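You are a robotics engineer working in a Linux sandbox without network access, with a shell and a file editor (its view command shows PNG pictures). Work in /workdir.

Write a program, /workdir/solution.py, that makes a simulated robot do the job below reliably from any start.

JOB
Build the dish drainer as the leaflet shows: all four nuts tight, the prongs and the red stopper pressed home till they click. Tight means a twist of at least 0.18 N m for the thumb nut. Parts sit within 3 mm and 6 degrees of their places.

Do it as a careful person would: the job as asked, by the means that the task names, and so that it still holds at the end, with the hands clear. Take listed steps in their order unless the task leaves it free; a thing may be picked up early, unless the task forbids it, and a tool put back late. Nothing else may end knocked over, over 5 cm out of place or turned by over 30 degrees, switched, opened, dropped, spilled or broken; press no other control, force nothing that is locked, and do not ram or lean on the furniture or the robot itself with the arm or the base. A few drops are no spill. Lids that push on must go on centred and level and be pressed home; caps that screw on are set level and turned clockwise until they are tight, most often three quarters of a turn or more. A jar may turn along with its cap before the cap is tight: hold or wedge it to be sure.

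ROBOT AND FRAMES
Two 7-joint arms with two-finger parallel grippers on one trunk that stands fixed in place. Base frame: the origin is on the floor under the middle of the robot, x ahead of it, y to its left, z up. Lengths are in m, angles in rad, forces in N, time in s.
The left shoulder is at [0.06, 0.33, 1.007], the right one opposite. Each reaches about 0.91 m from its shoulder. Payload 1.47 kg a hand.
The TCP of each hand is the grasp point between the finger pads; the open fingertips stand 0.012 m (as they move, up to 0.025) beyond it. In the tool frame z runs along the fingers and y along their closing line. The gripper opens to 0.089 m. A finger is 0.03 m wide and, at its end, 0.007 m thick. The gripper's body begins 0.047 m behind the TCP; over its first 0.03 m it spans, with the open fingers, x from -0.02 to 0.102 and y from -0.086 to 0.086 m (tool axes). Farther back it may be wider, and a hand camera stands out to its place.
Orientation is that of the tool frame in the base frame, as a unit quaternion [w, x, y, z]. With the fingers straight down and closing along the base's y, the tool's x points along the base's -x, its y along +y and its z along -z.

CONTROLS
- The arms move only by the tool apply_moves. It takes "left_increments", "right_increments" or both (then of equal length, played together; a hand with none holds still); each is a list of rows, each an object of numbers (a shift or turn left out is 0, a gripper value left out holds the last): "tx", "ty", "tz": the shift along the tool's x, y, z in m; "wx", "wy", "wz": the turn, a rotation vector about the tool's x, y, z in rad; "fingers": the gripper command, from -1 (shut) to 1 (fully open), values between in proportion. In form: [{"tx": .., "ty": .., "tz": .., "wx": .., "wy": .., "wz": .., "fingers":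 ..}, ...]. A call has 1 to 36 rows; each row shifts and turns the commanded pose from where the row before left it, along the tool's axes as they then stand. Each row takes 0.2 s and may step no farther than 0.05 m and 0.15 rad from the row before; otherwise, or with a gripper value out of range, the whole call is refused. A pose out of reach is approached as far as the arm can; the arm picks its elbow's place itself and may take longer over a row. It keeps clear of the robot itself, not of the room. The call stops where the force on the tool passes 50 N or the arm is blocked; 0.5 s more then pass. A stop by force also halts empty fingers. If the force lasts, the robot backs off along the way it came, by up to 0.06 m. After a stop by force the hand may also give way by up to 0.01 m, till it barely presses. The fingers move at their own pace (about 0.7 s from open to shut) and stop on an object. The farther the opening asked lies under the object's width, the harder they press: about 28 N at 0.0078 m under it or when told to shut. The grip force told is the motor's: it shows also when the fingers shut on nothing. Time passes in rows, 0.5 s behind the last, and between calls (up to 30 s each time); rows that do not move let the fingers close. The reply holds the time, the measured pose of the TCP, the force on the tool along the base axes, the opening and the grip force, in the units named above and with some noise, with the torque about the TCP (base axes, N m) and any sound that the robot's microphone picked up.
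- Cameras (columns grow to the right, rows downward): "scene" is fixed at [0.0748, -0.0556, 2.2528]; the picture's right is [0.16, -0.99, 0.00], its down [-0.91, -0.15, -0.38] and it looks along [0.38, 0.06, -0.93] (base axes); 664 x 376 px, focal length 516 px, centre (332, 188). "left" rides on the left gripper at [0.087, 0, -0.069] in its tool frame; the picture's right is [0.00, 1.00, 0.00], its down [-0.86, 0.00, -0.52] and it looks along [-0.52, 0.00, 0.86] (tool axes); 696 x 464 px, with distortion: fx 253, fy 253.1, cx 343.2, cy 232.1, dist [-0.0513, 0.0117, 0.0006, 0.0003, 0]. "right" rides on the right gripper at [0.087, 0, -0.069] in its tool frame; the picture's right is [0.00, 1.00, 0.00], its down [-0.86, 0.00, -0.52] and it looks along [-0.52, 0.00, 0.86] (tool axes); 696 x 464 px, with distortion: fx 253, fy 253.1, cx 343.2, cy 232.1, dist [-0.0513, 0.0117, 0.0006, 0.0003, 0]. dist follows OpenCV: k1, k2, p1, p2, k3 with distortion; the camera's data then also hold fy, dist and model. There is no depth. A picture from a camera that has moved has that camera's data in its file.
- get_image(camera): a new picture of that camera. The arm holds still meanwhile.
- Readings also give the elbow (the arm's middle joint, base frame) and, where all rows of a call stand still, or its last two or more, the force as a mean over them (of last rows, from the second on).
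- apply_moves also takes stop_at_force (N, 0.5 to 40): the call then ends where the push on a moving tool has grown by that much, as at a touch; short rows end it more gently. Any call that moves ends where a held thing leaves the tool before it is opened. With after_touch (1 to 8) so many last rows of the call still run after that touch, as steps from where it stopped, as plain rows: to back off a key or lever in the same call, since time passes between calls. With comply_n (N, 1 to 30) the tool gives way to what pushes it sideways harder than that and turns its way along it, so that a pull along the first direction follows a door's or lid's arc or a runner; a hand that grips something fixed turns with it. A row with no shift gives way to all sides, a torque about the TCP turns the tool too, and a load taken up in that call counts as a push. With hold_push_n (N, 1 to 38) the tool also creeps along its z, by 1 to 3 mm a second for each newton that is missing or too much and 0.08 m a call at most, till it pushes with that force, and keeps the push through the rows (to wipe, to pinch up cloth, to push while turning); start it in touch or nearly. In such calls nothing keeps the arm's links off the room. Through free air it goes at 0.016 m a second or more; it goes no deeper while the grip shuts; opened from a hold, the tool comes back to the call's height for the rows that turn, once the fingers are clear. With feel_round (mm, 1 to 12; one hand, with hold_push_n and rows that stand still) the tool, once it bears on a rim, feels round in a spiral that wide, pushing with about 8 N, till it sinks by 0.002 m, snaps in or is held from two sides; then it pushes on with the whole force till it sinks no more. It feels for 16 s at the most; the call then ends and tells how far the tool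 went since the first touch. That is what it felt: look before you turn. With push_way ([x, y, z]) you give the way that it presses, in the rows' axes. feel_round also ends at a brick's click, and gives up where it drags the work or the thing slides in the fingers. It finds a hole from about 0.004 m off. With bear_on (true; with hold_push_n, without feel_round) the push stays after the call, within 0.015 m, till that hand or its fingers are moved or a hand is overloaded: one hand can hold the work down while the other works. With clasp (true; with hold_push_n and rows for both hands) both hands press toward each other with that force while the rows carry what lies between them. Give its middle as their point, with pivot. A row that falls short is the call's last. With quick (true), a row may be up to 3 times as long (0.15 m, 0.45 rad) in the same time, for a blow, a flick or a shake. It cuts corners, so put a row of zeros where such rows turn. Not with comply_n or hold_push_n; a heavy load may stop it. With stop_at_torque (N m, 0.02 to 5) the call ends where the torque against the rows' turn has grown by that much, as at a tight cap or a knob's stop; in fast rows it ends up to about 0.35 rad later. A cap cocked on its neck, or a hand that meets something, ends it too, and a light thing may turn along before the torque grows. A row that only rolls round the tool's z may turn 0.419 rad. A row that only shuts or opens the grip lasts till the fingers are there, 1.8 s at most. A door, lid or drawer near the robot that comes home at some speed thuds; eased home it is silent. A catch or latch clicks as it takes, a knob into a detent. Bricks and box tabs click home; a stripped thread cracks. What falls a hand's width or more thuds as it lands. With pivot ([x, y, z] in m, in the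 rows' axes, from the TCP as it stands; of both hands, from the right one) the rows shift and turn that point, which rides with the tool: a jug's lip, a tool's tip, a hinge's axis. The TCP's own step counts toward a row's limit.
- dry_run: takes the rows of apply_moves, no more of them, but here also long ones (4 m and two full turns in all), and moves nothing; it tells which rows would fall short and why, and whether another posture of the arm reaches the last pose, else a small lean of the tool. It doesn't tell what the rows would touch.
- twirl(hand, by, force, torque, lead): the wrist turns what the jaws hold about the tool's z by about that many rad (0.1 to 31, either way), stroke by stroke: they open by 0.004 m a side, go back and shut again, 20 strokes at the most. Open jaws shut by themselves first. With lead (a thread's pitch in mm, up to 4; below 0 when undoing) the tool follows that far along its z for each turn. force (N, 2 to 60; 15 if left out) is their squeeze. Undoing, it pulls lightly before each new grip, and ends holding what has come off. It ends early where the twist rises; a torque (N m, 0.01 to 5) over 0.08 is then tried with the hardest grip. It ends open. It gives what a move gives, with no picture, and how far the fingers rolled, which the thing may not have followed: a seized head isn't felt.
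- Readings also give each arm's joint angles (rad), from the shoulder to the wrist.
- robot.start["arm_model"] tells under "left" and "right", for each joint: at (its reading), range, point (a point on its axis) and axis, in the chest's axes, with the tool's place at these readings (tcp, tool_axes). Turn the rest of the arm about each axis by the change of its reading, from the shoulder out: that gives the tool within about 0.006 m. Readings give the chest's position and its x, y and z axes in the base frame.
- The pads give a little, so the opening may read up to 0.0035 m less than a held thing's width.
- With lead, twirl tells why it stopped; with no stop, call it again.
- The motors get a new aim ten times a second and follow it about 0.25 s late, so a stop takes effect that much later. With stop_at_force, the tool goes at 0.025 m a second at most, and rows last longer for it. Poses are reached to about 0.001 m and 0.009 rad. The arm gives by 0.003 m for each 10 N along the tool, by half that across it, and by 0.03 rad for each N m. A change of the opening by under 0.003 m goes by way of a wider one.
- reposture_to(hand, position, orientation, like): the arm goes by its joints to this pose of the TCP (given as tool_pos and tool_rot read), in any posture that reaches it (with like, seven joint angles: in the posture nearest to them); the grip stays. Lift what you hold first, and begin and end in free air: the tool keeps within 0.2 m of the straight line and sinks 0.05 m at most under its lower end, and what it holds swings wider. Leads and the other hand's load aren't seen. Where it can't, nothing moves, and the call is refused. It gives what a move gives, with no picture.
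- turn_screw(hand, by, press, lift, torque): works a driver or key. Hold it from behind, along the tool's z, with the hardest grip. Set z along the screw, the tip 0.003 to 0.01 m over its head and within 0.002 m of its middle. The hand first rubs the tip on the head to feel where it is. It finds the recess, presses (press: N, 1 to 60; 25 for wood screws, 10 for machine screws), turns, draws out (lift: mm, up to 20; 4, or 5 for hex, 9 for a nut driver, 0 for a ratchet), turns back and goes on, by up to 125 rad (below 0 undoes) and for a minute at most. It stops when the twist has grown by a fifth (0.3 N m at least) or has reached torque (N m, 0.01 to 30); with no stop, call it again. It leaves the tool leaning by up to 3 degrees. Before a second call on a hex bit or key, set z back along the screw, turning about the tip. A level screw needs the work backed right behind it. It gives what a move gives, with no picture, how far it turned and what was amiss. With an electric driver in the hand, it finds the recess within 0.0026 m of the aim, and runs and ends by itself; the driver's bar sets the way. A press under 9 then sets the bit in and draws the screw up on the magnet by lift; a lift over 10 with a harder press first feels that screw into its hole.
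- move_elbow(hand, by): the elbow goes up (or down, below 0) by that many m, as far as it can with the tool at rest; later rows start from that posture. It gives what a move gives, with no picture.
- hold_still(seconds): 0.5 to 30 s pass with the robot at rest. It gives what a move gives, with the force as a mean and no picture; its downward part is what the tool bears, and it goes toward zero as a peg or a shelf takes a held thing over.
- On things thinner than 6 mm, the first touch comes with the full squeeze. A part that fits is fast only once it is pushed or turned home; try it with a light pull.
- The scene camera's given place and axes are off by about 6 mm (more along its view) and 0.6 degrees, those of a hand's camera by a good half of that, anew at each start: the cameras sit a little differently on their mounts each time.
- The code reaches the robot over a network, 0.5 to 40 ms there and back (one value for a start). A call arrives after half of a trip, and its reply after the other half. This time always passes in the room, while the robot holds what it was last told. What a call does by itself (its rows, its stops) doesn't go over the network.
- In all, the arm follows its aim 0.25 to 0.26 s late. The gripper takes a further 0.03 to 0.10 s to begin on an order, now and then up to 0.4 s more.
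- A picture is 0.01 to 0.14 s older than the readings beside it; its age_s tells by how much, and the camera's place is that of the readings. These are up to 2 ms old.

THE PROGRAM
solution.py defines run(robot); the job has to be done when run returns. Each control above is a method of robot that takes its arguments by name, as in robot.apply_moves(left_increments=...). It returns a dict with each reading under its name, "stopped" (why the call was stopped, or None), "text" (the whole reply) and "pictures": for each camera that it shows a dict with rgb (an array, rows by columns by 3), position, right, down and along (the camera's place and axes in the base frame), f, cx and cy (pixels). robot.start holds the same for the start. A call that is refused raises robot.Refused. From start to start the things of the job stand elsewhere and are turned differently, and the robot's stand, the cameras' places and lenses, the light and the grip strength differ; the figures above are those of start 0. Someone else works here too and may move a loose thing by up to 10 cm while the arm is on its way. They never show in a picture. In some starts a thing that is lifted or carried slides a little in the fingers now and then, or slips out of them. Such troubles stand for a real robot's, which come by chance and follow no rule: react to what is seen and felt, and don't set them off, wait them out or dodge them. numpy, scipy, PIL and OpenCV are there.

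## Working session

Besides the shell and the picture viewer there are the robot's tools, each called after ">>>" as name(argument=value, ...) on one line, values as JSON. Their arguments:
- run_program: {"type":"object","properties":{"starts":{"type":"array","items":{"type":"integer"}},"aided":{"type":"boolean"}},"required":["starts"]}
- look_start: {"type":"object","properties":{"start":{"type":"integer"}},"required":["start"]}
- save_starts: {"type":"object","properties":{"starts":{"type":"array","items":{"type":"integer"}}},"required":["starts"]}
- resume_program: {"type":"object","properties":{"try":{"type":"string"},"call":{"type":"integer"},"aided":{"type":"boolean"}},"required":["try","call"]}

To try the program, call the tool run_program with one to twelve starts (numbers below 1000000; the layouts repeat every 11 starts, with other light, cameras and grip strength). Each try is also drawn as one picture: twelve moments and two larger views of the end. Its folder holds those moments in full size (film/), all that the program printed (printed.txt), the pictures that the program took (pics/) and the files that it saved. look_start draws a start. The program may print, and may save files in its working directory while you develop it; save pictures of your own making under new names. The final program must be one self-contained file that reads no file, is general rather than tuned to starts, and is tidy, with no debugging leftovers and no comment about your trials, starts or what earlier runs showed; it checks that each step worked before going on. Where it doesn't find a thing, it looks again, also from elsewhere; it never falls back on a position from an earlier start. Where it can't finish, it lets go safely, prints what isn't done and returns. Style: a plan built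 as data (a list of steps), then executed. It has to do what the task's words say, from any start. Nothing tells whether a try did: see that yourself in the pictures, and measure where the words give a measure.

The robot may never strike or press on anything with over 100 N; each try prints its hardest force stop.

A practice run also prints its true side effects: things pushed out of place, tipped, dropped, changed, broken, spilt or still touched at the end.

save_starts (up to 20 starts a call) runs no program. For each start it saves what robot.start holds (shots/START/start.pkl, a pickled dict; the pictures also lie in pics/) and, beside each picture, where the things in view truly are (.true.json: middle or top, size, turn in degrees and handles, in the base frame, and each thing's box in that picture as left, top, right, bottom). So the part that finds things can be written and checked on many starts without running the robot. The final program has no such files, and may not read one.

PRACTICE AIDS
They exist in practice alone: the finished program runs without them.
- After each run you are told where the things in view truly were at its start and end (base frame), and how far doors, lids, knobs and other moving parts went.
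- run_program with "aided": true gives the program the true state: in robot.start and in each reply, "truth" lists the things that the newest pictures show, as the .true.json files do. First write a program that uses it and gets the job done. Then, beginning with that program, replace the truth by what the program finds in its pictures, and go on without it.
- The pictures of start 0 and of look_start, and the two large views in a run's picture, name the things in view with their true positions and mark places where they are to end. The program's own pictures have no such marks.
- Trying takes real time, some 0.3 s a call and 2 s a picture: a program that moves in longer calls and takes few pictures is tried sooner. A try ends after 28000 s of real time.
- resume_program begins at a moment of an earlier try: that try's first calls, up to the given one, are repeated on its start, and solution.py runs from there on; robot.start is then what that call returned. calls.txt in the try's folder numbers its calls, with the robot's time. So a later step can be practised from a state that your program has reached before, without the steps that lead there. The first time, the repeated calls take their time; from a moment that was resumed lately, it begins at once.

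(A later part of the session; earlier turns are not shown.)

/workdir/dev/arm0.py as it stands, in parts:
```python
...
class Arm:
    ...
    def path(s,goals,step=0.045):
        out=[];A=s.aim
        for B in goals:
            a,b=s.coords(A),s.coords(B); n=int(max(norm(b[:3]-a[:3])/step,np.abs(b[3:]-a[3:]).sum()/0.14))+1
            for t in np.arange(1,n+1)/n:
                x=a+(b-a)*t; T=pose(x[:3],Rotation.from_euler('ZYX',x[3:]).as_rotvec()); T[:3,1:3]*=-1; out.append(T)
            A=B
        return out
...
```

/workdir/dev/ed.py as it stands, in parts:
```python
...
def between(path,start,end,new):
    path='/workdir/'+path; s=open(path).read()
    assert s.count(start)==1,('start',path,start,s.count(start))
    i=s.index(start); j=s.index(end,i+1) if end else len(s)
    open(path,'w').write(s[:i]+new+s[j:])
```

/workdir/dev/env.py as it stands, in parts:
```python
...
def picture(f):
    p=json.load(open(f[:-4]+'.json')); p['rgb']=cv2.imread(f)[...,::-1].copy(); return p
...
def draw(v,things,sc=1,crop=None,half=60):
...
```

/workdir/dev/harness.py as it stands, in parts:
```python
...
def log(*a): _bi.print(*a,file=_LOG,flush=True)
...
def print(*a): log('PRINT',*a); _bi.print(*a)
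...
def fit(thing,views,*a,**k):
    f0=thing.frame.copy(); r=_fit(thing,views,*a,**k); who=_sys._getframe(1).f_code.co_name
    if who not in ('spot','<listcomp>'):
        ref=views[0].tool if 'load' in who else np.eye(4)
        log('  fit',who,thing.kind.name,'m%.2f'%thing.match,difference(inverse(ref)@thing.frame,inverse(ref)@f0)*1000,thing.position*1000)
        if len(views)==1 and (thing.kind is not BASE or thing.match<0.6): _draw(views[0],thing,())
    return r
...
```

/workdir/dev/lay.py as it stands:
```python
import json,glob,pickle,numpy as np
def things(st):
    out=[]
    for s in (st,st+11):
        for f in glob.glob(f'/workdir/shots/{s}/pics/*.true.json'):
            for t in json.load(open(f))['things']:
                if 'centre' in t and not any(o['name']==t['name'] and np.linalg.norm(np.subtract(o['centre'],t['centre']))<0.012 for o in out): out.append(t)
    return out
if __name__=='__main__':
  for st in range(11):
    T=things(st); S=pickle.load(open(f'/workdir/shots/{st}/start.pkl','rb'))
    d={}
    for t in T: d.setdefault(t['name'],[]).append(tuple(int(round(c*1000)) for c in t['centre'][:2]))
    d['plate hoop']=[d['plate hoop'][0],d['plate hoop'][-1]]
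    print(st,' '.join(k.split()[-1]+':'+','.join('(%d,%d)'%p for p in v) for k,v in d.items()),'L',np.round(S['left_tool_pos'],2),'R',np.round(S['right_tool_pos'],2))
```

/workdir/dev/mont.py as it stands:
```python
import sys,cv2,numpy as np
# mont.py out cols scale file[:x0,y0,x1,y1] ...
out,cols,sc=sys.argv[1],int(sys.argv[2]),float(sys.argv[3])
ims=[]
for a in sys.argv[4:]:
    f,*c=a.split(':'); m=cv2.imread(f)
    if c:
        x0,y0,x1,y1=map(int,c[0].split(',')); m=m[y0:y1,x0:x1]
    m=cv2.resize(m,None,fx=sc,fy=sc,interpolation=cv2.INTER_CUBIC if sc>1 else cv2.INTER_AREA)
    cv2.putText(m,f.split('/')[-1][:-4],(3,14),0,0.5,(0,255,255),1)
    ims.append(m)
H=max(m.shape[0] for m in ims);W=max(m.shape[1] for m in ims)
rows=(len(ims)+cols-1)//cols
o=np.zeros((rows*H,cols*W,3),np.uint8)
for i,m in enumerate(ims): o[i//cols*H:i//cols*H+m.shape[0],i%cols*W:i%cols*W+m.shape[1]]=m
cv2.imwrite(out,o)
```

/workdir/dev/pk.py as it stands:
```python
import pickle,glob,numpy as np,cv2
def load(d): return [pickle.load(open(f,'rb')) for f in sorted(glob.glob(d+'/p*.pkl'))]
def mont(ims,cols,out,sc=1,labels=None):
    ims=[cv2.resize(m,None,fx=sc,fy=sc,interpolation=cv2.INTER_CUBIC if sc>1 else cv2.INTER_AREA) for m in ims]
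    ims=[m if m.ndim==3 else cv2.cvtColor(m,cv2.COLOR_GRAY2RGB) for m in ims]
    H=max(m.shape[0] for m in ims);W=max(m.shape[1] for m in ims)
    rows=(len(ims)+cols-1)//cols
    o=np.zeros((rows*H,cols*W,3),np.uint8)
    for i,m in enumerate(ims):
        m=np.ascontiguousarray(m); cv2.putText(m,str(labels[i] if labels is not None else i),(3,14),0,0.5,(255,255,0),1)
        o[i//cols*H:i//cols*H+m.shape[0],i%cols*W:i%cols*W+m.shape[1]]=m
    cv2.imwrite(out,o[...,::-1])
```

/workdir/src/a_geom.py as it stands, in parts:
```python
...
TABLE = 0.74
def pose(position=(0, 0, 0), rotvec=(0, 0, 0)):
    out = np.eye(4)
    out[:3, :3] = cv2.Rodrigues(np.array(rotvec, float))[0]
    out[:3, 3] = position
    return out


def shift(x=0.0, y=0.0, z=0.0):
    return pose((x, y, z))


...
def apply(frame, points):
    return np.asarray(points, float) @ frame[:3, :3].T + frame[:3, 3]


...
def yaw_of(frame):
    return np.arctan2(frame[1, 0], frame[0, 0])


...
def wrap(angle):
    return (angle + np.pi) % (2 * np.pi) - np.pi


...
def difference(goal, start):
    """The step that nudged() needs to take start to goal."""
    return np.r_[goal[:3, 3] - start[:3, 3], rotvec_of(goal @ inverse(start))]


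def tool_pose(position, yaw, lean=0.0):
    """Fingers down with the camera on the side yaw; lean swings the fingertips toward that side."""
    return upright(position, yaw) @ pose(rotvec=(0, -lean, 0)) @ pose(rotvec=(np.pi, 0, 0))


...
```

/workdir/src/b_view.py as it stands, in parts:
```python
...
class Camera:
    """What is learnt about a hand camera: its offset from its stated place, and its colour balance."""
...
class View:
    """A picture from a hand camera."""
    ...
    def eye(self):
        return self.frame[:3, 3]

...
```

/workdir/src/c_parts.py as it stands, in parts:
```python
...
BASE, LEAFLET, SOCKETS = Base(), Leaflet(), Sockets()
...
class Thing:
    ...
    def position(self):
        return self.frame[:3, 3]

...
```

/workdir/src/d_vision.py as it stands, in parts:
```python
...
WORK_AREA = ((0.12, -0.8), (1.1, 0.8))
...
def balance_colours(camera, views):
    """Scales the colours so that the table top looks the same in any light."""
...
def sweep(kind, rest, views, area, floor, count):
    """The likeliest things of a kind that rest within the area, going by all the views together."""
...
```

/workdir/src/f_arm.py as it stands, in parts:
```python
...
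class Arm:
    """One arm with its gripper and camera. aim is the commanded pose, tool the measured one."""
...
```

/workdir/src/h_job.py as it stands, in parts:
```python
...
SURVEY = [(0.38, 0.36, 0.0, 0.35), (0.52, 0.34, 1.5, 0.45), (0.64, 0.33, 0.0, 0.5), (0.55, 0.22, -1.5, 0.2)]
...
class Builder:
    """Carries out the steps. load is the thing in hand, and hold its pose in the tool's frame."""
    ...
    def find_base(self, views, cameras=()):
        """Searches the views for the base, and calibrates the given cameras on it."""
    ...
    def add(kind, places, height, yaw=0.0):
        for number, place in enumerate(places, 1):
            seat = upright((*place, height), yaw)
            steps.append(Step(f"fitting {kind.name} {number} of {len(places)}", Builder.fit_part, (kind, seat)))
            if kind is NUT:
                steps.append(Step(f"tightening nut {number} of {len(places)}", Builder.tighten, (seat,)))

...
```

View /workdir/tmp/a.png

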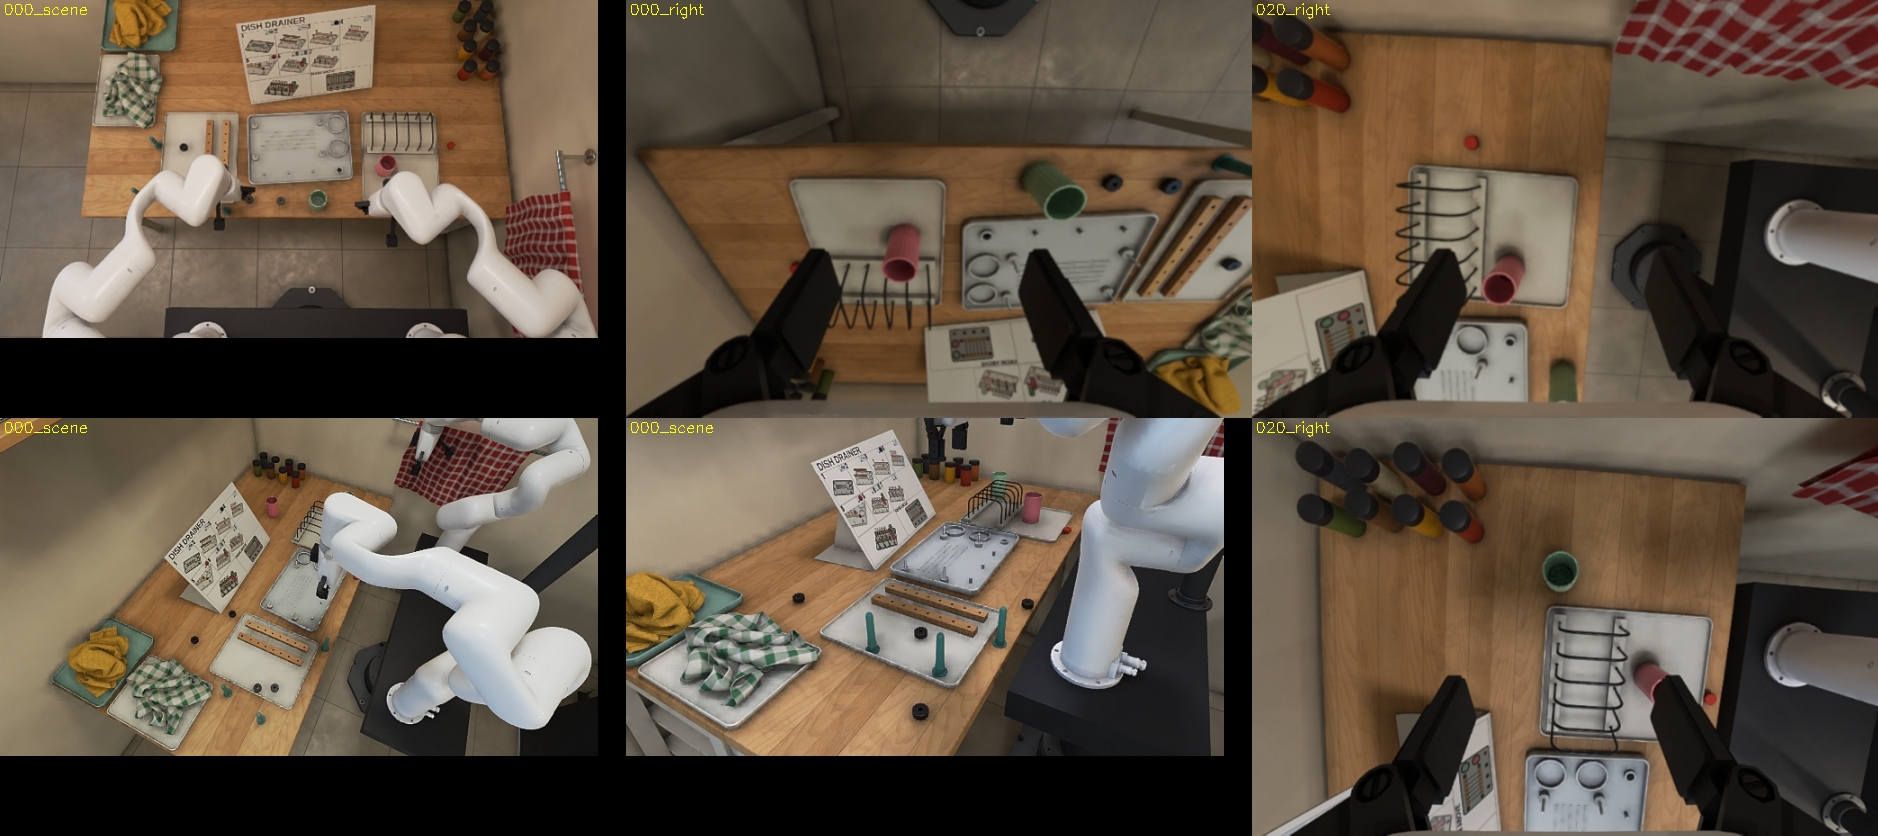

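```bash
cd /workdir; cat > dev/t9.py <<'E'
from env import *
p=json.load(open('runs/014_start130/pics/000_scene.json'))
def ray(u,v): return np.array(p['along'])+np.array(p['right'])*(u-p['cx'])/p['f']+np.array(p['down'])*(v-p['cy'])/p['f']
o=np.array(p['position']); d=ray(590/.9,157/.9); m=o+d*(-0.62-o[1])/d[1]; print('mount',m)
for uv in((559,150),(562,190)):
    d=ray(uv[0]/.9,uv[1]/.9); print('rail',(o+d*(m[2]-o[2])/d[2]).round(3).tolist())
S=pickle.load(open('shots/10/start.pkl','rb'))
class R: start=S
A=Arm(R,'right'); M=S['arm_model']['right']; P=np.add(M['point'],S['chest position']); AX=np.array(M['axis'])
T0=np.eye(4); T0[:3,:3]=np.array(M['tool_axes']).T; T0[:3,3]=np.add(M['tcp'],S['chest position'])
def fk(q):
    T=np.eye(4); Ts=[]
    for p_,a,d in zip(P,AX,q-np.array(M['at'])):
        T=T@pose(p_,a*d)@shift(*-p_); Ts.append(T)
    pts=np.array([apply(t,p_) for t,p_ in zip(Ts,P)]); ax=np.array([t[:3,:3]@a for t,a in zip(Ts,AX)])
    return pts,ax,T@T0
def ik(q,goal,n=5,W=np.ones(7)):
    for _ in range(n):
        pts,ax,T=fk(q); J=np.c_[np.cross(ax,T[:3,3]-pts),ax].T
        q=q+W*(np.linalg.pinv(J*W)@difference(goal,T))
    return q
if __name__=='__main__':
    q=ik(np.array([0.4,-0.5,-0.4,2.4,-0.2,1.3,0]),A.rest,20,np.r_[0,np.ones(6)]); print(q); cur=A.rest
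    for x,y,yaw,lean in SURVEY:
        g=tool_pose((x,-y,1.07),-yaw,lean)
        for t in A.between(cur,g): q=ik(q,t)
        cur=g; print(q,fk(q)[0][3])
    for t in A.between(cur,A.rest): q=ik(q,t)
    print(q)
    q=ik(np.array([1.0,-0.5,-0.6,2.4,-0.5,1.3,0.5]),tool_pose((0.372,-0.2915,1.051),0.1,0.05),20,np.r_[0,np.ones(6)]); pts,ax,T=fk(q); print(q); print(pts,ax[3])
E
python dev/t9.py
```

```text
mount [ 0.52 -0.62  1.21]
rail [0.533, -0.551, 1.211]
rail [0.439, -0.545, 1.211]
[ 0.4  -0.77 -0.33  2.34 -0.23  1.54 -0.14]
[ 0.29 -0.88 -0.28  2.53 -0.26  1.13  0.14] [-0.12 -0.4   1.23]
[-0.09 -0.06  0.28  1.86 -0.44  1.41  1.78] [ 0.09 -0.32  1.3 ]
[-0.07 -0.02  0.07  1.96  0.    0.7  -0.  ] [ 0.11 -0.33  1.3 ]
[ 0.01  0.04  0.13  1.72  0.2   1.34 -1.41] [ 0.12 -0.32  1.3 ]
[-0.25 -0.72  0.09  2.35  0.06  1.5  -0.48]
[ 1.   -0.79 -0.6   2.33 -0.44  1.47  0.48]
[[ 0.06 -0.33  1.01]
 [ 0.06 -0.33  1.01]
 [-0.05 -0.51  1.21]
 [-0.01 -0.5   1.24]
 [ 0.3  -0.33  1.29]
 [ 0.3  -0.33  1.29]
 [ 0.36 -0.29  1.2 ]] [-0.48  0.78  0.4 ]
```

```bash
cd /workdir; cat >> dev/env.py <<'E'
def run_views(run,n=8):
    cams={h:Camera() for h in('left','right')}
    fs=[f for f in sorted(glob.glob(f'/workdir/runs/{run}/pics/*.png'),key=lambda f:int(os.path.basename(f).split('_')[0])) if 'scene' not in f and '/000_' not in f][:n]
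    vs=[View(picture(f),cams['left' if 'left' in f else 'right'],0.0887) for f in fs]
    for c in cams.values(): balance_colours(c,[v for v in vs[:8] if v.camera is c])
    return vs,list(cams.values())
def builder(st=0):
    class R: start=pickle.load(open(f'/workdir/shots/{st%11}/start.pkl','rb'))
    return Builder(R)
E
cat > dev/t10.py <<'E'
from env import *
ims=[]
for st in range(130,141):
    vs,cams=run_views(f'014_start{st}'); B=builder(st); B.find_base(vs,cams)
    L=[fit(t,vs) for t in sweep(LEAFLET,np.eye(4),vs,WORK_AREA,TABLE,3)]
    print(st,'base m%.2f'%B.world.base.match,['%s y%.2f s%.2f m%.2f'%((t.position[:2]*1000).round(),wrap(yaw_of(t.frame)),t.score,t.match) for t in L])
    if st in(135,137,139): ims+=[draw(v,L[:1]) for v in(vs[2],vs[3],vs[6])]
mont(ims,3,'tmp/a.png',0.8)
E
python dev/t10.py
```

```text
130 base m0.91 ['[869.  12.] y0.16 s0.85 m0.83', '[ 639. -648.] y-1.58 s0.67 m0.51', '[ 693. -648.] y-1.57 s0.67 m0.45']
131 base m0.96 ['[822.  70.] y0.04 s0.86 m0.66', '[ 611. -698.] y-1.57 s0.75 m0.66', '[ 394. -450.] y-3.14 s0.66 m0.43']
132 base m0.98 ['[809. -36.] y0.01 s0.83 m0.71', '[ 612. -697.] y-1.57 s0.75 m0.54', '[ 745. -697.] y-1.56 s0.65 m0.38']
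133 base m0.98 ['[863.  10.] y-0.06 s0.82 m0.74', '[ 811. -797.] y-1.57 s0.67 m0.57', '[ 681. -797.] y-1.56 s0.67 m0.64']
134 base m0.95 ['[785.  95.] y0.01 s0.90 m0.64', '[ 530. -647.] y-1.57 s0.66 m0.42', '[ 547. -645.] y-1.59 s0.66 m0.34']
135 base m0.70 ['[734. -22.] y-0.01 s0.75 m0.62', '[ 492. -737.] y-1.55 s0.64 m0.31', '[735.   8.] y-0.01 s0.63 m0.48']
136 base m0.96 ['[864. -34.] y-0.16 s0.85 m0.79', '[ 684. -696.] y-1.56 s0.71 m0.47', '[ 804. -694.] y-1.54 s0.68 m0.45']
137 base m0.96 ['[780.  72.] y-0.30 s0.86 m0.49', '[ 547. -646.] y-1.58 s0.67 m0.35', '[346. 378.] y-3.14 s0.64 m0.26']
138 base m0.94 ['[835.   9.] y-0.11 s0.83 m0.72', '[ 614. -748.] y-1.57 s0.78 m0.66', '[ 565. -748.] y-1.57 s0.67 m0.62']
139 base m0.97 ['[625.  32.] y0.12 s0.80 m0.56', '[ 194. -350.] y-3.12 s0.69 m0.43', '[ 371. -647.] y-1.57 s0.65 m0.41']
140 base m0.93 ['[784.  -5.] y0.14 s0.80 m0.64', '[ 540. -646.] y-1.56 s0.67 m0.46', '[ 343. -399.] y-3.13 s0.64 m0.43']
```

View /workdir/tmp/a.png

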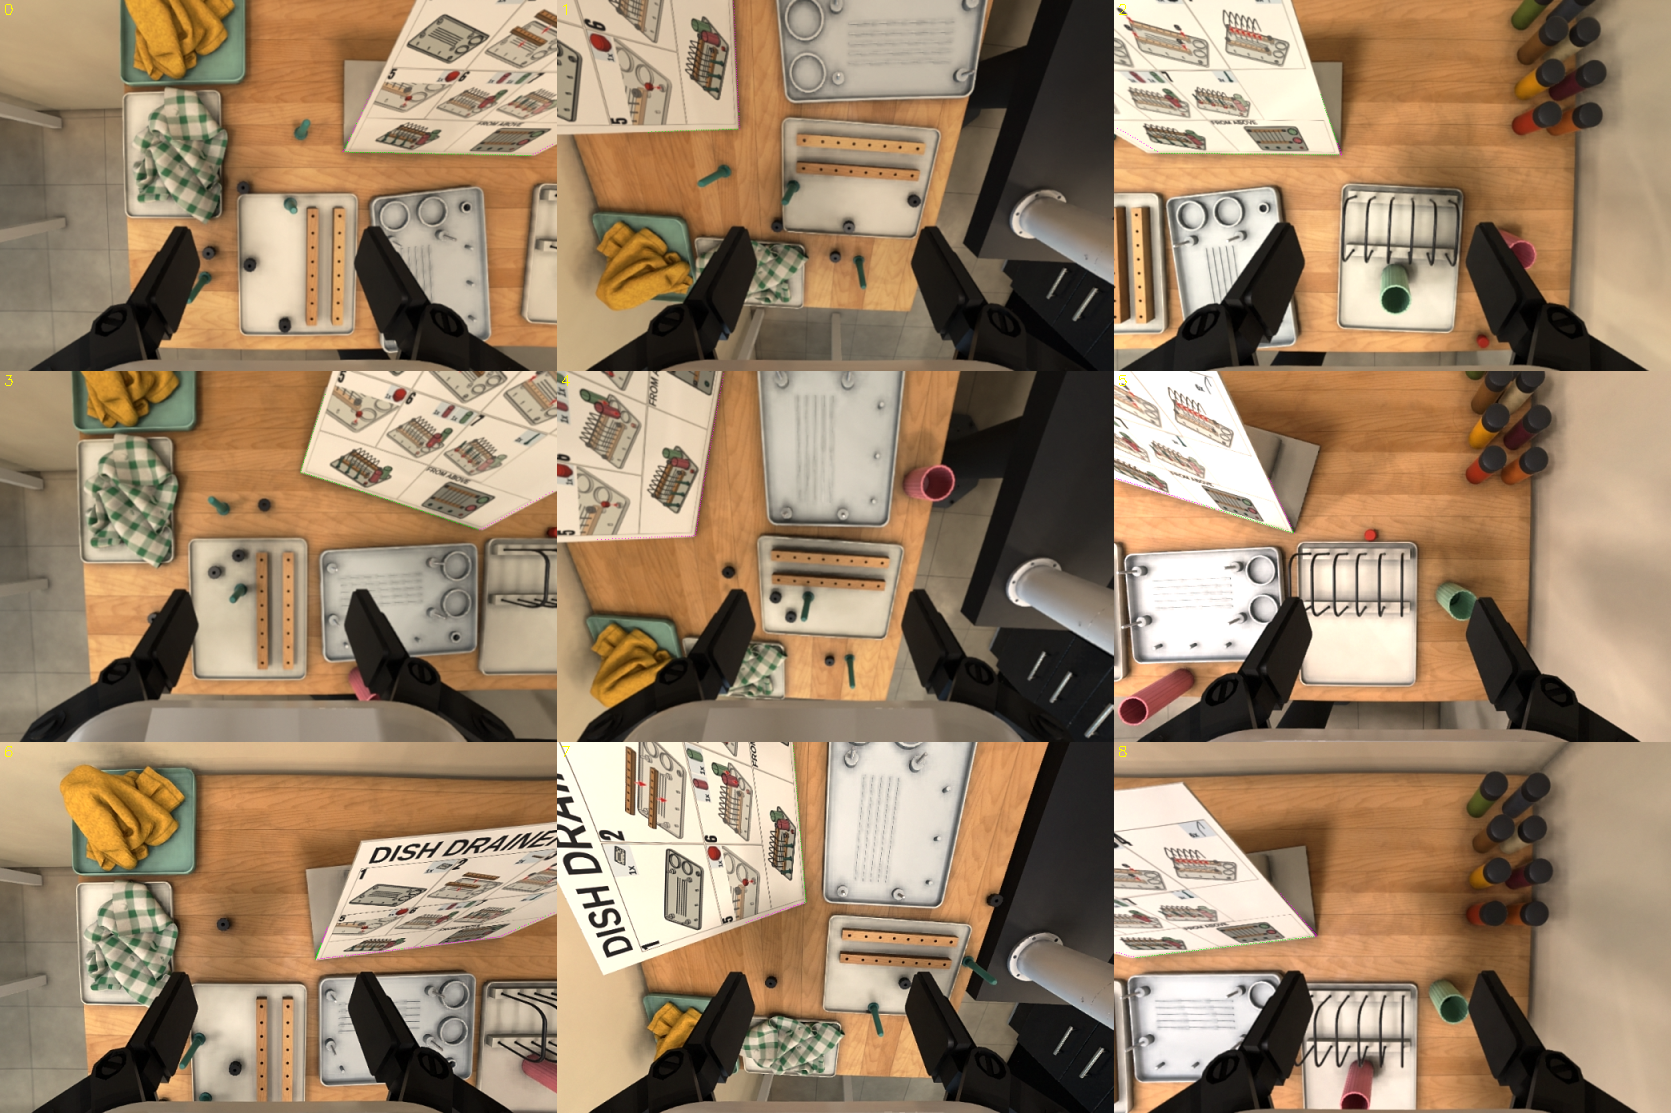

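```bash
cd /workdir; cat > dev/lg.sh <<'E'
#!/bin/bash
# lg.sh run from to : compact log lines between two calls
awk -v a=$2 -v b=$3 '/^   #/{n=substr($1,2)+0} n>=a&&n<=b' /workdir/runs/$1/log.txt | grep -v ' pic ' | sed -E "s/ apply / /; s/ t [0-9.]+ / /; s/ j \[[^]]*\]//; s/stopped in row ([0-9]+) \([a-z]+ hand\): the force on the tool changed by as much as was asked.*(measured one|short of it|back)[^{]*/r\1 /; s/stopped in row ([0-9]+) \([a-z]+ hand\): the (force|torque) (on the tool changed|grew)[^{]*/r\1 /; s/stopped in row ([0-9]+) \([a-z]+ hand\):/r\1/; s/; the commanded[^{]*//; s/'stop_at_//; s/ +/ /g" | cut -c1-${4:-170}
E
chmod +x dev/lg.sh; dev/lg.sh 014_start132 50 56; echo; dev/lg.sh 014_start133 345 378; echo;  dev/lg.sh 014_start136 276 301
```

```text
 #50 l 1 [594.6 306.2 788.1] F [0.1, -0.6, -0.6] Tz -0.04 w 41.9 0.0 
 #51 l 4 [594.2 306.1 773.1] F [0.1, -0.3, -0.5] Tz -0.01 w 41.9 0.0 {force': 5} 
 #52 l 1 [594.2 306.1 773.2] F [0.6, 1.1, -0.4] Tz -0.01 w 22.1 25.9 
 #53 l 4 [593.4 306.6 798.8] F [0.0, 0.3, -0.4] Tz 0.01 w 22.1 25.6 
> insert
 #54 l 14 [591.9 219.1 893.1] F [-0.4, -2.3, -0.2] Tz -0.03 w 0.1 20.7 STOP r7 the held thing left the tool
PRINT #54 fitting rail 1 of 2: the left arm fell short: r7 the held thing left the tool
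> recover
> look_around
 #55 l 14 [592.9 328.6 969.5] F [0.3, 0.5, -0.6] Tz -0.01 w 88.6 0.1 

 fit check_base base m0.93 [-0.7 -0. 0. 0. 0. 0.8] [626.2 -94. 740. ]
 fit confirm nut m0.66 [ 0. -0. -1. -1. 2.3 0. ] [594.1 51.2 775. ]
 truth [('b nut', [-147, -28, 44], 167, 0)]
> fit_part nut
> pick_up ('nut', 'left', array([521. , 284.5, 744. ]), 'cost 1.1 lean 0.30')
 #346 l 17 [511.5 284.8 891.7] F [0.3, 0.3, -0.6] Tz 0.01 w 46.3 0.1 
 spot prong [639.3 342.7 744. ] s0.75 m0.87
 spot nut [520.6 282.8 744. ] s0.75 m0.86
 fit relocate nut m0.86 [-0. 0. 0. 0. 0. 0.] [520.6 282.8 744. ]
 #348 l 4 [510.3 282.9 794.6] F [0.3, -0.1, -0.3] Tz 0.01 w 46.1 0.1 
 fit relocate nut m0.70 [0.4 0.2 0. 0. 0. 0. ] [521. 283. 744.]
 #350 l 1 [513.4 282.8 790.8] F [-1.1, -0.8, 1.3] Tz 0.0 w 46.3 0.0 
 #351 l 4 [513.6 282.3 775.4] F [-0.1, -0.6, 0.5] Tz 0.02 w 46.3 0.1 {force': 5} 
 #352 l 1 [512.8 282.8 775.1] F [-1.1, 0.5, -0.3] Tz -0.02 w 25.3 27.5 
 #353 l 4 [514.1 282.6 799.3] F [0.6, -0.5, 0.5] Tz 0.0 w 25.3 28.3 
> insert
 #354 l 15 [ 593.8 -164.7 896.2] F [0.3, 0.2, -0.4] Tz -0.02 w 25.3 27.8 
 fit check_load nut m0.49 [-2.1 0. 0.1 0.2 -2.6 0. ] [ 600. -166.2 864.4]
 inhand nut err(tool) [ 1.4 -0.4 -1.2] tilt 4 est 0.2
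 fit check_base base m0.99 [-0.1 0.6 0. 0. 0. -0. ] [626.1 -93.3 740. ]
 #356 l 3 [ 594.4 -166.8 831.4] F [0.0, -0.9, 0.4] Tz -0.03 w 25.3 27.8 
 fit check_load nut m0.34 [-1.3 0.5 1. -0.4 -2.1 -0.1] [ 599.5 -168.6 798.3]
 inhand nut err(tool) [ 3.2 -0.1 -1.8] tilt 4 est 0.2
 fit check_base base m0.96 [-0.2 0. 0. 0. 0. -0.3] [625.9 -93.3 740. ]
 #358 l 1 [ 594.7 -165.9 830.2] F [-0.3, -0.4, 0.0] Tz 0.0 w 25.3 28.2 
 #359 l 1 [ 595.7 -166.2 827.9] F [0.3, -0.2, 0.2] Tz -0.02 w 25.3 27.6 
 #360 l 1 [ 595.3 -166.7 824.4] F [-0.1, 0.7, -0.3] Tz 0.05 w 25.3 27.9 
 #361 l 12 [ 595.5 -166.5 819.2] F [-0.1, 0.4, -0.8] Tz -0.01 w 25.3 27.6 {force': 4} STOP r5 
 #362 l 14 [ 595.8 -166.8 819.1] F [0.5, -0.9, 0.5] Tz -0.01 w 25.3 28.3 {force': 14} STOP r10 
 #363 l 14 [ 598.9 -169.1 817.2] F [-2.8, 4.2, 19.8] Tz 0.01 w 24.9 27.9 {force': 26} 
 #364 l 1 [ 598.7 -168.7 817.4] F [-0.1, 0.2, -0.4] Tz -0.04 w 36.1 0.1 
 #365 l 4 [ 596.4 -166.8 891.9] F [0.0, 0.9, -0.1] Tz 0.0 w 36.1 0.1 
 fit check_base base m0.99 [ 0.1 -0.1 0. 0. 0. 0.6] [626. -93.4 740. ]
 fit confirm nut m0.00 [-0. 0. 0.2 -0. -0.1 0. ] [ 600.2 -168.2 776.2]
 truth []
> tighten
 #367 l 16 [ 328.9 360.5 1071.2] F [0.3, -0.4, 0.5] Tz -0.01 w 36.6 0.0 
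 #368 r 19 [ 598.4 -166.6 888.1] F [0.9, 0.2, -0.1] Tz 0.02 w 35.8 0.0 
 fit check_base base m0.99 [-0.1 0.2 0. 0. 0. -1.7] [626. -93.2 740. ]
 #370 r 3 [ 599.5 -166.6 833.3] F [-0.1, 0.1, -0.1] Tz 0.01 w 35.8 0.1 
 #371 r 1 [ 599.8 -167.1 827.5] F [0.2, -0.4, 0.2] Tz -0.02 w 35.8 0.0 
 #372 r 1 [ 600.4 -167.8 817.5] F [0.3, 0.4, -1.4] Tz -0.03 w 35.8 0.0 
 #373 r 1 [ 600.4 -168. 812.3] F [0.0, -0.4, 0.8] Tz -0.02 w 35.8 0.1 
 #374 r 1 [ 599.9 -167.6 809.2] F [0.1, -1.0, 0.2] Tz -0.02 w 36.3 0.0 
 #375 r 1 [ 600.8 -168.1 805.4] F [-0.1, -0.5, -0.4] Tz -0.01 w 36.1 0.1 
 #376 r 1 [ 600.3 -168.6 805.1] F [-0.7, 0.8, -0.2] Tz -0.02 w 5.5 27.1 
PRINT #376 tightening nut 4 of 4: the nut doesn't run down its stud
> recover
 #377 r 3 [ 602. -168.7 890.5] F [-0.6, -1.0, -6.5] Tz 0.01 w 7.1 27.7 
> tighten
 #378 r 3 [ 600.5 -167.5 889.7] F [-0.7, -0.6, 0.7] Tz 0.0 w 36.8 0.1 

 #276 l 5 [673.9 426. 772.1] F [0.1, -0.1, -0.5] Tz -0.02 w 46.2 0.1 {force': 5} 
 #277 l 1 [674.1 425.3 772.4] F [-0.1, 0.0, 0.1] Tz -0.03 w 25.1 27.7 
 #278 l 4 [674.3 426. 797.2] F [-0.6, 0.8, 0.6] Tz 0.0 w 25.1 28.2 
> insert
 #279 l 14 [597.4 164.8 894.8] F [-0.4, 0.7, -0.5] Tz -0.03 w 25.1 27.9 
 fit check_load nut m0.23 [-0.4 -0. -0.1 0. -0.2 -0. ] [597.5 164.8 866.5]
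 inhand nut err(tool) [-6.8 -0.5 -2.5] tilt 1 est 0.1
 fit check_base base m0.97 [ 0.7 0.5 0. 0. 0. -0.9] [625.7 19.7 740. ]
 #281 l 3 [598. 166.4 830.1] F [-0.6, 0.7, -1.2] Tz 0.01 w 25.1 28.1 
 fit check_load nut m0.18 [-0.2 -0. -0.1 0. -0.2 -0. ] [597.9 166.5 802. ]
 inhand nut err(tool) [-6.1 0. -3. ] tilt 1 est 0.1
 fit check_base base m0.97 [-0.6 -0.4 0. 0. 0. 1.2] [625.2 19.3 740. ]
 #283 l 1 [597.6 165.3 824.9] F [0.1, -0.1, 0.4] Tz -0.01 w 25.1 27.8 
 #284 l 1 [596.7 164.5 823.8] F [-0.4, 0.3, -0.2] Tz -0.02 w 25.1 28.1 
 #285 l 1 [597.6 165.3 819.3] F [-0.4, -0.2, 0.5] Tz -0.03 w 25.1 28.4 
 #286 l 12 [597.2 165.9 814.4] F [0.2, -0.5, 0.4] Tz 0.03 w 25.1 27.6 {force': 4} STOP r5 
 #287 l 14 [597.6 166. 814.4] F [0.3, -0.2, 1.0] Tz -0.03 w 25.1 28.1 {force': 14} STOP r7 
 #288 l 14 [600. 165. 813.2] F [0.2, -0.2, 0.3] Tz -0.01 w 24.7 27.4 {force': 26} STOP r14 
 #289 l 1 [600.3 164.8 813.2] F [0.0, 0.4, -0.1] Tz -0.03 w 36.0 0.1 
 #290 l 3 [601.6 164.6 890.2] F [-1.0, 0.0, -0.2] Tz 0.02 w 36.0 0.2 
 fit check_base base m0.94 [ 0.5 0. 0. 0. 0. -1.1] [625.7 19.3 740. ]
 fit confirm nut m0.13 [ 0. 0.1 3.7 -6. 0.9 -0. ] [597.4 165.3 779.7]
 truth []
> tighten
 #292 l 19 [597.9 165.8 889.9] F [0.2, -0.3, -0.4] Tz 0.0 w 36.0 0.1 
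 fit check_base base m0.74 [-1. 0.2 0. 0. 0. 1.5] [624.7 19.5 740. ]
 #294 l 3 [596.5 165.8 834.4] F [-0.1, 0.1, 0.3] Tz -0.01 w 36.0 0.0 
 #295 l 1 [595.7 165.4 826.9] F [-1.1, -0.1, 0.4] Tz -0.02 w 36.0 0.0 
 #296 l 1 [596.4 166. 817.8] F [0.4, 0.6, -0.2] Tz 0.01 w 36.0 0.0 
 #297 l 1 [596.9 166.6 811.6] F [0.6, -0.1, 0.3] Tz 0.01 w 36.0 0.1 
 #298 l 1 [595.8 165.6 808.3] F [0.3, -0.2, -0.4] Tz 0.0 w 36.0 0.1 
 #299 l 1 [596.1 164.7 805.5] F [-0.3, 0.3, -0.2] Tz -0.02 w 36.0 0.1 
 #300 l 1 [596.1 164.9 805.4] F [0.7, -0.6, 0.2] Tz -0.05 w 5.5 27.6 
PRINT #300 tightening nut 3 of 4: the nut doesn't run down its stud
> recover
 #301 l 3 [595.7 164.5 891.5] F [-1.0, 1.1, -5.0] Tz -0.02 w 6.0 27.6 
> tighten
```

```bash
cd /workdir; for s in 131 133 136 138; do echo == $s; awk '/^   #/{n=substr($1,2)+0} /fit check_load/{m=$0; sub(/.* m0/,"m0",m); sub(/.* m1/,"m1",m); m=substr(m,1,5)} /inhand/{print n,m,$0}' runs/014_start$s/log.txt | sed -E 's/inhand //; s/err\(tool\)//; s/ +/ /g' | tr '\n' ';' | cut -c1-3300; echo; done; dev/lg.sh 014_start138 640 657 130; dev/lg.sh 014_start138 701 716 130
```

```text
== 131
76 m0.98 rail [ 0.3 -0.4 -0.2] tilt 0 est 0.2;78 m0.92 rail [-0. 0.3 0.2] tilt 0 est 0.1;

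== 133
47 m0.75 prong [ 1.1 -0.1 -0.6] tilt 0 est 0.1;71 m0.90 rail [-0.1 0.5 -0. ] tilt 0 est 0.3;73 m0.99 rail [0.2 0.2 0.2] tilt 0 est 0.3;90 m0.98 rail [-0. 0. 0.1] tilt 0 est 0.2;92 m0.95 rail [0.9 0.6 0.4] tilt 0 est 0.1;109 m0.49 nut [-0.1 -0. -1.2] tilt 2 est 0.2;111 m0.49 nut [ 0.2 -0.3 -1. ] tilt 2 est 0.2;186 m0.66 nut [ 0.9 -0.6 -0.1] tilt 0 est 0.4;188 m0.66 nut [ 1.1 -0.3 -1.6] tilt 1 est 0.2;194 m0.61 nut [ 1.2 -0. -1.2] tilt 1 est 0.2;272 m0.47 nut [ 0.3 0.4 -0.7] tilt 2 est 0.5;274 m0.47 nut [ 0.2 -0.7 0.1] tilt 2 est 0.5;280 m0.46 nut [ 0.3 -0.5 -0.3] tilt 1 est 0.5;355 m0.49 nut [ 1.4 -0.4 -1.2] tilt 4 est 0.2;357 m0.34 nut [ 3.2 -0.1 -1.8] tilt 4 est 0.2;393 m0.69 hoop [ 0.7 0.4 -1.7] tilt 0 est 0.2;395 m0.90 hoop [ 0.4 -0.3 -1.9] tilt 5 est 4.8;419 m0.70 hoop [ 0.8 0.6 -0.5] tilt 1 est 0.5;421 m1.00 hoop [ 0.9 0.3 -0.6] tilt 5 est 4.7;435 m0.72 hoop [ 0.6 0.5 -0.1] tilt 1 est 0.5;437 m1.00 hoop [ 0.6 -0.2 -0.6] tilt 9 est 9.5;451 m0.97 hoop [ 0.2 -0.3 -0.2] tilt 0 est 0.2;453 m1.00 hoop [ 0.1 -0.5 0.1] tilt 9 est 9.1;467 m0.97 hoop [ 0.7 0.1 -0.1] tilt 1 est 0.6;469 m1.00 hoop [-0.1 -0.4 0. ] tilt 9 est 9.4;503 m0.97 hoop [ 0. -0.2 -0.1] tilt 0 est 0.3;505 m1.00 hoop [ 0.6 -0.1 -0.8] tilt 5 est 4.6;519 m0.98 hoop [0.5 0.1 0.1] tilt 1 est 0.8;521 m0.95 hoop [0.4 0.3 0.2] tilt 6 est 5.8;545 m1.00 hoop [ 0.1 0.2 -0.1] tilt 1 est 0.5;547 m1.00 hoop [ 0.7 -0.3 0.3] tilt 5 est 5.2;

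== 136
48 m0.88 green cup [-0.2 -0.5 -0.1] tilt 0 est 0.3;72 m0.96 rail [-0.4 -0.5 -0.4] tilt 0 est 0.2;74 m0.94 rail [-0.5 -0.3 -0. ] tilt 0 est 0.2;91 m0.94 rail [-0.3 0. -0.7] tilt 0 est 0.4;93 m0.95 rail [-0. -0.2 -0.5] tilt 0 est 0.4;99 m0.91 rail [-0.6 -0.5 -0.3] tilt 0 est 0.2;117 m0.42 nut [-0.4 -0.8 -1.1] tilt 9 est 0.2;119 m0.49 nut [ 0.1 -0.7 -1.1] tilt 9 est 0.2;194 m0.31 nut [ 1. 0.4 -1.4] tilt 2 est 0.0;196 m0.59 nut [ 2.6 -0.3 -2.8] tilt 2 est 0.2;280 m0.23 nut [-6.8 -0.5 -2.5] tilt 1 est 0.1;282 m0.18 nut [-6.1 0. -3. ] tilt 1 est 0.1;341 m0.43 nut [-0.8 0.1 -0.1] tilt 1 est 0.1;343 m0.43 nut [-1.6 0.4 -0.5] tilt 1 est 0.1;357 m0.47 nut [-1. -0.2 0.2] tilt 1 est 0.0;359 m0.42 nut [-1.5 0.4 0. ] tilt 1 est 0.2;373 m0.41 nut [-1.7 0.3 -0.4] tilt 2 est 0.4;375 m0.41 nut [-1.5 -0.3 -0.6] tilt 2 est 0.4;389 m0.41 nut [-1.2 -0.4 -0.4] tilt 0 est 0.2;391 m0.42 nut [-1.3 -0.1 0.5] tilt 0 est 0.3;406 m0.95 hoop [-0.8 0.1 0.3] tilt 0 est 0.2;408 m0.98 hoop [-0.7 -0.5 -0.4] tilt 0 est 0.2;414 m0.95 hoop [-0.2 -0.4 -0.1] tilt 1 est 0.8;432 m1.00 hoop [ 0. 0. -1.] tilt 2 est 1.0;450 m0.98 hoop [ 0.1 1.3 -1. ] tilt 4 est 1.6;468 m0.98 hoop [ 1. 1.6 -0.7] tilt 4 est 1.5;494 m0.88 hoop [-0.6 -0.2 -0.4] tilt 1 est 0.4;496 m1.00 hoop [-1.1 -0.7 0.4] tilt 5 est 5.2;510 m0.93 hoop [-0.4 -0.2 -0.5] tilt 0 est 0.2;512 m0.97 hoop [-1.1 -0.6 -0.1] tilt 5 est 4.6;526 m0.88 hoop [ 0. -0.5 -0.5] tilt 1 est 0.5;528 m0.98 hoop [ 0.3 -0.4 -0.4] tilt 9 est 8.7;542 m0.86 hoop [-2.6 0.4 8.3] tilt 1 est 0.7;544 m0.98 hoop [ -3. -11.6 28.2] tilt 8 est 0.3;550 m0.95 hoop [ -3.8 -12.8 27.4] tilt 8 est 1.4;568 m0.73 hoop [ -3.9 -12.2 28.6] tilt 8 est 1.8;586 m0.73 hoop [ -5.3 -11.5 27.8] tilt 8 est 1.1;

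== 138
60 m0.95 pink cup [ 0.4 0.7 -0.2] tilt 0 est 0.4;84 m0.95 rail [-1.5 0.2 -0.3] tilt 1 est 0.4;86 m0.96 rail [-1.4 -0.2 0.1] tilt 1 est 0.0;103 m0.90 rail [-0.9 -0.4 -0.3] tilt 1 est 0.1;105 m0.94 rail [-0.9 -0.6 0.3] tilt 1 est 0.1;122 m0.47 nut [-1.4 -0.6 -0.5] tilt 0 est 0.2;124 m0.44 nut [-1. -0. -0.6] tilt 0 est 0.1;199 m0.34 nut [ 0.3 0. -1.4] tilt 1 est 0.2;201 m0.46 nut [ 1.3 -0.6 -1.8] tilt 1 est 0.2;278 m0.58 nut [-0.8 -0.6 -0.4] tilt 1 est 0.3;280 m0.53 nut [-1.4 0.1 0.1] tilt 1 est 0.2;286 m0.44 nut [-0.8 -0.1 -0.8] tilt 1 est 0.3;361 m0.39 nut [-0.7 -0.4 -0.5] tilt 0 est 0.3;363 m0.51 nut [-0.9 -0.8 0.3] tilt 0 est 0.3;369 m0.39 nut [-1.2 -0.5 -0.2] tilt 1 est 0.4;445 m0.98 hoop [ 0.2 0.5 -0.4] tilt 0 est 0.4;447 m0.97 hoop [-0.2 1.4 -0.4] tilt 0 est 0.4;465 m0.98 hoop [0.3 0.8 0.1] tilt 1 est 1.1;467 m1.00 hoop [ 0.5 0.9 -0.1] tilt 0 est 0.2;485 m0.95 hoop [-0. 0.9 -0.7] tilt 1 est 0.7;487 m1.00 hoop [ 1.1 -18.7 30.1] tilt 1 est 0.6;505 m0.97 hoop [-0.6 0.8 -0.2] tilt 0 est 0.5;507 m1.00 hoop [ 0.8 1.7 -1.2] tilt 1 est 0.6;525 m0.85 hoop [ 0.1 1.3 -0.5] tilt 1 est 0.4;527 m0.97 hoop [ 1.5 -16.1 28. ] tilt 8 est 0.2;545 m0.90 hoop [ 0.9 0.8 -0.9] tilt 1 est 0.9;547 m1.00 hoop [ 0.7 -17.1 30.9] tilt 8 est 0.1;702 m0.70 green cup [ 0. 0.7 -0.4] tilt 0 est 0.2;704 m0.15 green cup [-0.5 1.8 -6.6] tilt 6 est 1.6;710 m0.09 green cup [ -2. 2.7 -25.1] tilt 11 est 0.5;717 m0.18 green cup [ -5.8 0.9 -25.4] tilt 10 est 0.5;733 m0.64 green cup [0.2 1. 0.2] tilt 1 est 0.3;735 m0.46 green cup [ 0.6 0.7 -0.6] tilt 1 est 0.2;741 m0.33 green cup [ 1.6 1. -0.2] tilt 1 est 0.1;759 m0.39 green cup [ 0.5 1.7 -0.9] tilt 1 est 0.2;777 m0.34 green cup [ 1.6 1.2 -0.3] tilt 1 est 0.1;795 m0.41 green cup [ 1.3 1.7 -0.9] tilt 1 est 0.2;813 m0.42 green cup [ 1.6 1.2 -1.2] tilt 1 est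 0.2;820 m0.83 green cup [ 0.4 0.4 -0.3] tilt 1 est 0.5;834 m0.77 green cup [-0.2 1.5 0.1] tilt 0 est 0.2;836 m0.58 green cup [ 0.6 0.7 -0. ] tilt 1 est 0.4;842 m0.09 green cup [ -1. 1.2 -18.4] tilt 4 est 0.4;859 m0.96 pink cup [0. 0.8 0.2] tilt 0 est 0.2;861 m0.95 pink cup [-0.4 0.9 0. ] tilt 0 est 0.3;867 m0.94 pink cup [0. 1.2 0.1] tilt 0 est 0.4;885 m0.68 prong [-0.2 -0.3 1.2] tilt 2 est 0.9;887 m0.75 prong [-0. -0.5 0.5] tilt 1 est 0.3;

 #640 r 1 [ 508.7 -163.7 792.6] F [-0.2, 0.3, -0.2] Tz 0.05 w 25.3 28.5 
 #641 r 9 [ 508.6 -164.9 783.4] F [-0.3, -0.6, -0.7] Tz -0.01 w 25.3 28.1 {force': 4} STOP r7 
 #642 r 8 [ 512.1 -164.5 780.8] F [-1.3, -3.2, 13.7] Tz -0.04 w 25.3 27.8 {force': 14} 
 #643 r 6 [ 513. -164.5 776.3] F [-0.8, -4.1, 19.7] Tz 0.02 w 24.5 27.8 {force': 26} 
 #644 r 1 [ 503.8 -164.4 784.5] F [2.2, 2.8, -5.9] Tz -0.11 w 24.5 27.4 
 #645 r 1 [ 506.6 -165.4 795. ] F [1.8, 0.9, -6.1] Tz -0.08 w 24.5 27.8 
 #646 r 1 [ 506.7 -165.8 792.9] F [0.2, -0.1, -5.7] Tz -0.11 w 24.5 28.2 
 #647 r 10 [ 506.4 -166.4 777.5] F [-3.6, -4.3, -0.2] Tz -0.04 w 24.5 28.0 {force': 4} STOP r10 
 #648 r 4 [ 507.1 -166. 777.1] F [-6.5, -5.2, 6.3] Tz -0.05 w 24.5 27.9 {force': 14} 
 #649 r 3 [ 507.5 -165.8 776.6] F [-7.3, -4.9, 13.9] Tz -0.12 w 24.5 28.3 {force': 26} 
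 #650 r 2 [ 509.1 -165.3 799.4] F [1.2, 0.3, -6.0] Tz -0.14 w 24.5 28.1 
 fit check_load stopper m0.14 [ 0.2 0. 0.1 -0. 0.1 0. ] [ 513.1 -162.7 765.7]
 fit check_base base m0.14 [-0.8 -0.5 0. 0. 0. 1.6] [593.1 -34.2 740. ]
 fit check_base base m0.19 [-5.8 -0.2 0. 0. 0. 33.4] [588.1 -33.9 740. ]
 #652 r 1 [ 509.6 -165.4 798.5] F [2.9, 3.5, -6.9] Tz -0.18 w 24.5 28.1 
 #653 r 1 [ 506.3 -166.9 795.4] F [1.9, 3.1, -5.7] Tz -0.08 w 24.5 28.1 
 #654 r 1 [ 505.9 -166.7 791.8] F [1.4, 1.3, -6.6] Tz -0.17 w 24.5 27.7 
 #655 r 9 [ 505.1 -167.3 776.7] F [0.0, 0.2, -3.9] Tz -0.02 w 24.5 28.0 {force': 4} 
PRINT #655 fitting stopper 1 of 1: the stopper met nothing at its place
> recover
 #656 r 4 [ 504. -169.8 898.9] F [-1.0, -0.8, -5.9] Tz -0.07 w 24.0 27.6 
> set_down
 #657 r 11 [ 763.7 -474.6 897.9] F [-0.5, -0.2, 0.3] Tz 0.01 w 24.0 28.0 
 #701 r 8 [ 672. -156.6 943.2] F [-0.5, 0.0, -0.3] Tz -0.01 w 53.1 27.6 
 fit check_load green cup m0.70 [-1.3 -0.8 -0.2 0.4 -4.5 0. ] [ 669.7 -156.3 866.6]
 inhand green cup err(tool) [ 0. 0.7 -0.4] tilt 0 est 0.2
 fit check_base base m0.20 [ -0.1 1. 0. 0. 0. -10.1] [593.8 -32.7 740. ]
 fit check_base base m0.61 [-12.2 -12.1 0. 0. 0. 24. ] [581.7 -45.9 740. ]
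 #703 r 4 [ 668.3 -167. 859.9] F [-2.4, -1.2, 21.0] Tz 0.06 w 52.3 27.2 
 fit check_load green cup m0.15 [ 0.8 -1.1 -0.1 2.2 1.2 0. ] [ 667.8 -164. 783.5]
 inhand green cup err(tool) [-0.5 1.8 -6.6] tilt 6 est 1.6
 fit check_base base m0.71 [ 0.1 -0.9 0. 0. 0. 0.3] [581.7 -46.8 740. ]
 #705 r 1 [ 664.8 -168.7 840.6] F [-2.1, -0.6, 18.5] Tz 0.03 w 52.3 27.2 
 #706 r 1 [ 664.7 -168.7 840.7] F [-1.5, 1.2, 21.4] Tz 0.05 w 52.3 27.3 
 #707 r 1 [ 664.3 -169.1 840.4] F [-2.4, 1.3, 26.7] Tz 0.04 w 52.3 27.5 
 #708 r 12 [ 664.6 -170.8 839.1] F [-0.3, -2.1, 1.5] Tz 0.02 w 51.8 25.6 {force': 4} STOP r4 
 #709 r 2 [ 663.4 -168.5 844.4] F [-0.6, 0.5, -0.5] Tz 0.02 w 51.8 25.7 
 fit check_load green cup m0.09 [ 0.5 -0.3 0. 0.5 0.8 0. ] [ 662.4 -166.3 767.9]
 inhand green cup err(tool) [ -2. 2.7 -25.1] tilt 11 est 0.5
 fit check_base base m0.64 [ 0.3 -0.7 0. 0. 0. -0.7] [582. -47.5 740. ]
 #711 r 1 [ 663.5 -170.2 841.1] F [0.2, -0.2, -0.6] Tz 0.01 w 51.8 26.0 
 #712 r 1 [ 663.9 -171.2 840. ] F [-0.4, -0.3, -0.6] Tz 0.0 w 51.8 25.8 
 #713 r 1 [ 663.8 -171.2 836.5] F [-0.2, 0.3, -0.8] Tz -0.01 w 51.8 25.8 
 #714 r 11 [ 663.7 -172.3 817.4] F [0.7, -2.8, 0.3] Tz 0.02 w 51.8 25.6 {force': 4} 
PRINT #714 fitting green cup 1 of 1: the green cup met nothing at its place
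> recover
 #715 r 4 [ 661. -172.4 942. ] F [0.4, 0.0, -0.1] Tz 0.01 w 51.8 25.9 
> set_down
 #716 r 6 [ 554. -274.7 941. ] F [0.9, 0.0, -0.1] Tz 0.03 w 51.8 26.1 
```

```bash
cd /workdir; R=runs/014_start; C=540,380,840,680; ls ${R}138/d06[0-9]*stop*; python dev/mont.py tmp/a.png 6 1.05 ${R}133/d0109_nut.jpg:$C ${R}133/d0188_nut.jpg:$C ${R}133/d0272_nut.jpg:$C ${R}133/d0355_nut.jpg:$C ${R}133/d0357_nut.jpg:$C ${R}136/d0117_nut.jpg:$C ${R}136/d0196_nut.jpg:$C ${R}136/d0280_nut.jpg:$C ${R}136/d0282_nut.jpg:$C ${R}138/d0122_nut.jpg:$C ${R}138/d0201_nut.jpg:$C $(ls ${R}138/d063*stop* | tail -3 | sed "s/$/:$C/") ${R}138/d0651_stop.jpg:$C
```

```text
runs/014_start138/d0625_stop.jpg
runs/014_start138/d0651_stop.jpg
runs/014_start138/d0658_stop.jpg
runs/014_start138/d0664_stop.jpg
runs/014_start138/d0666_stop.jpg
runs/014_start138/d0668_stop.jpg
runs/014_start138/d0678_stop.jpg
runs/014_start138/d0680_stop.jpg
runs/014_start138/d0686_stop.jpg
runs/014_start138/d0688_stop.jpgls: cannot access 'runs/014_start138/d063*stop*': No such file or directory
```

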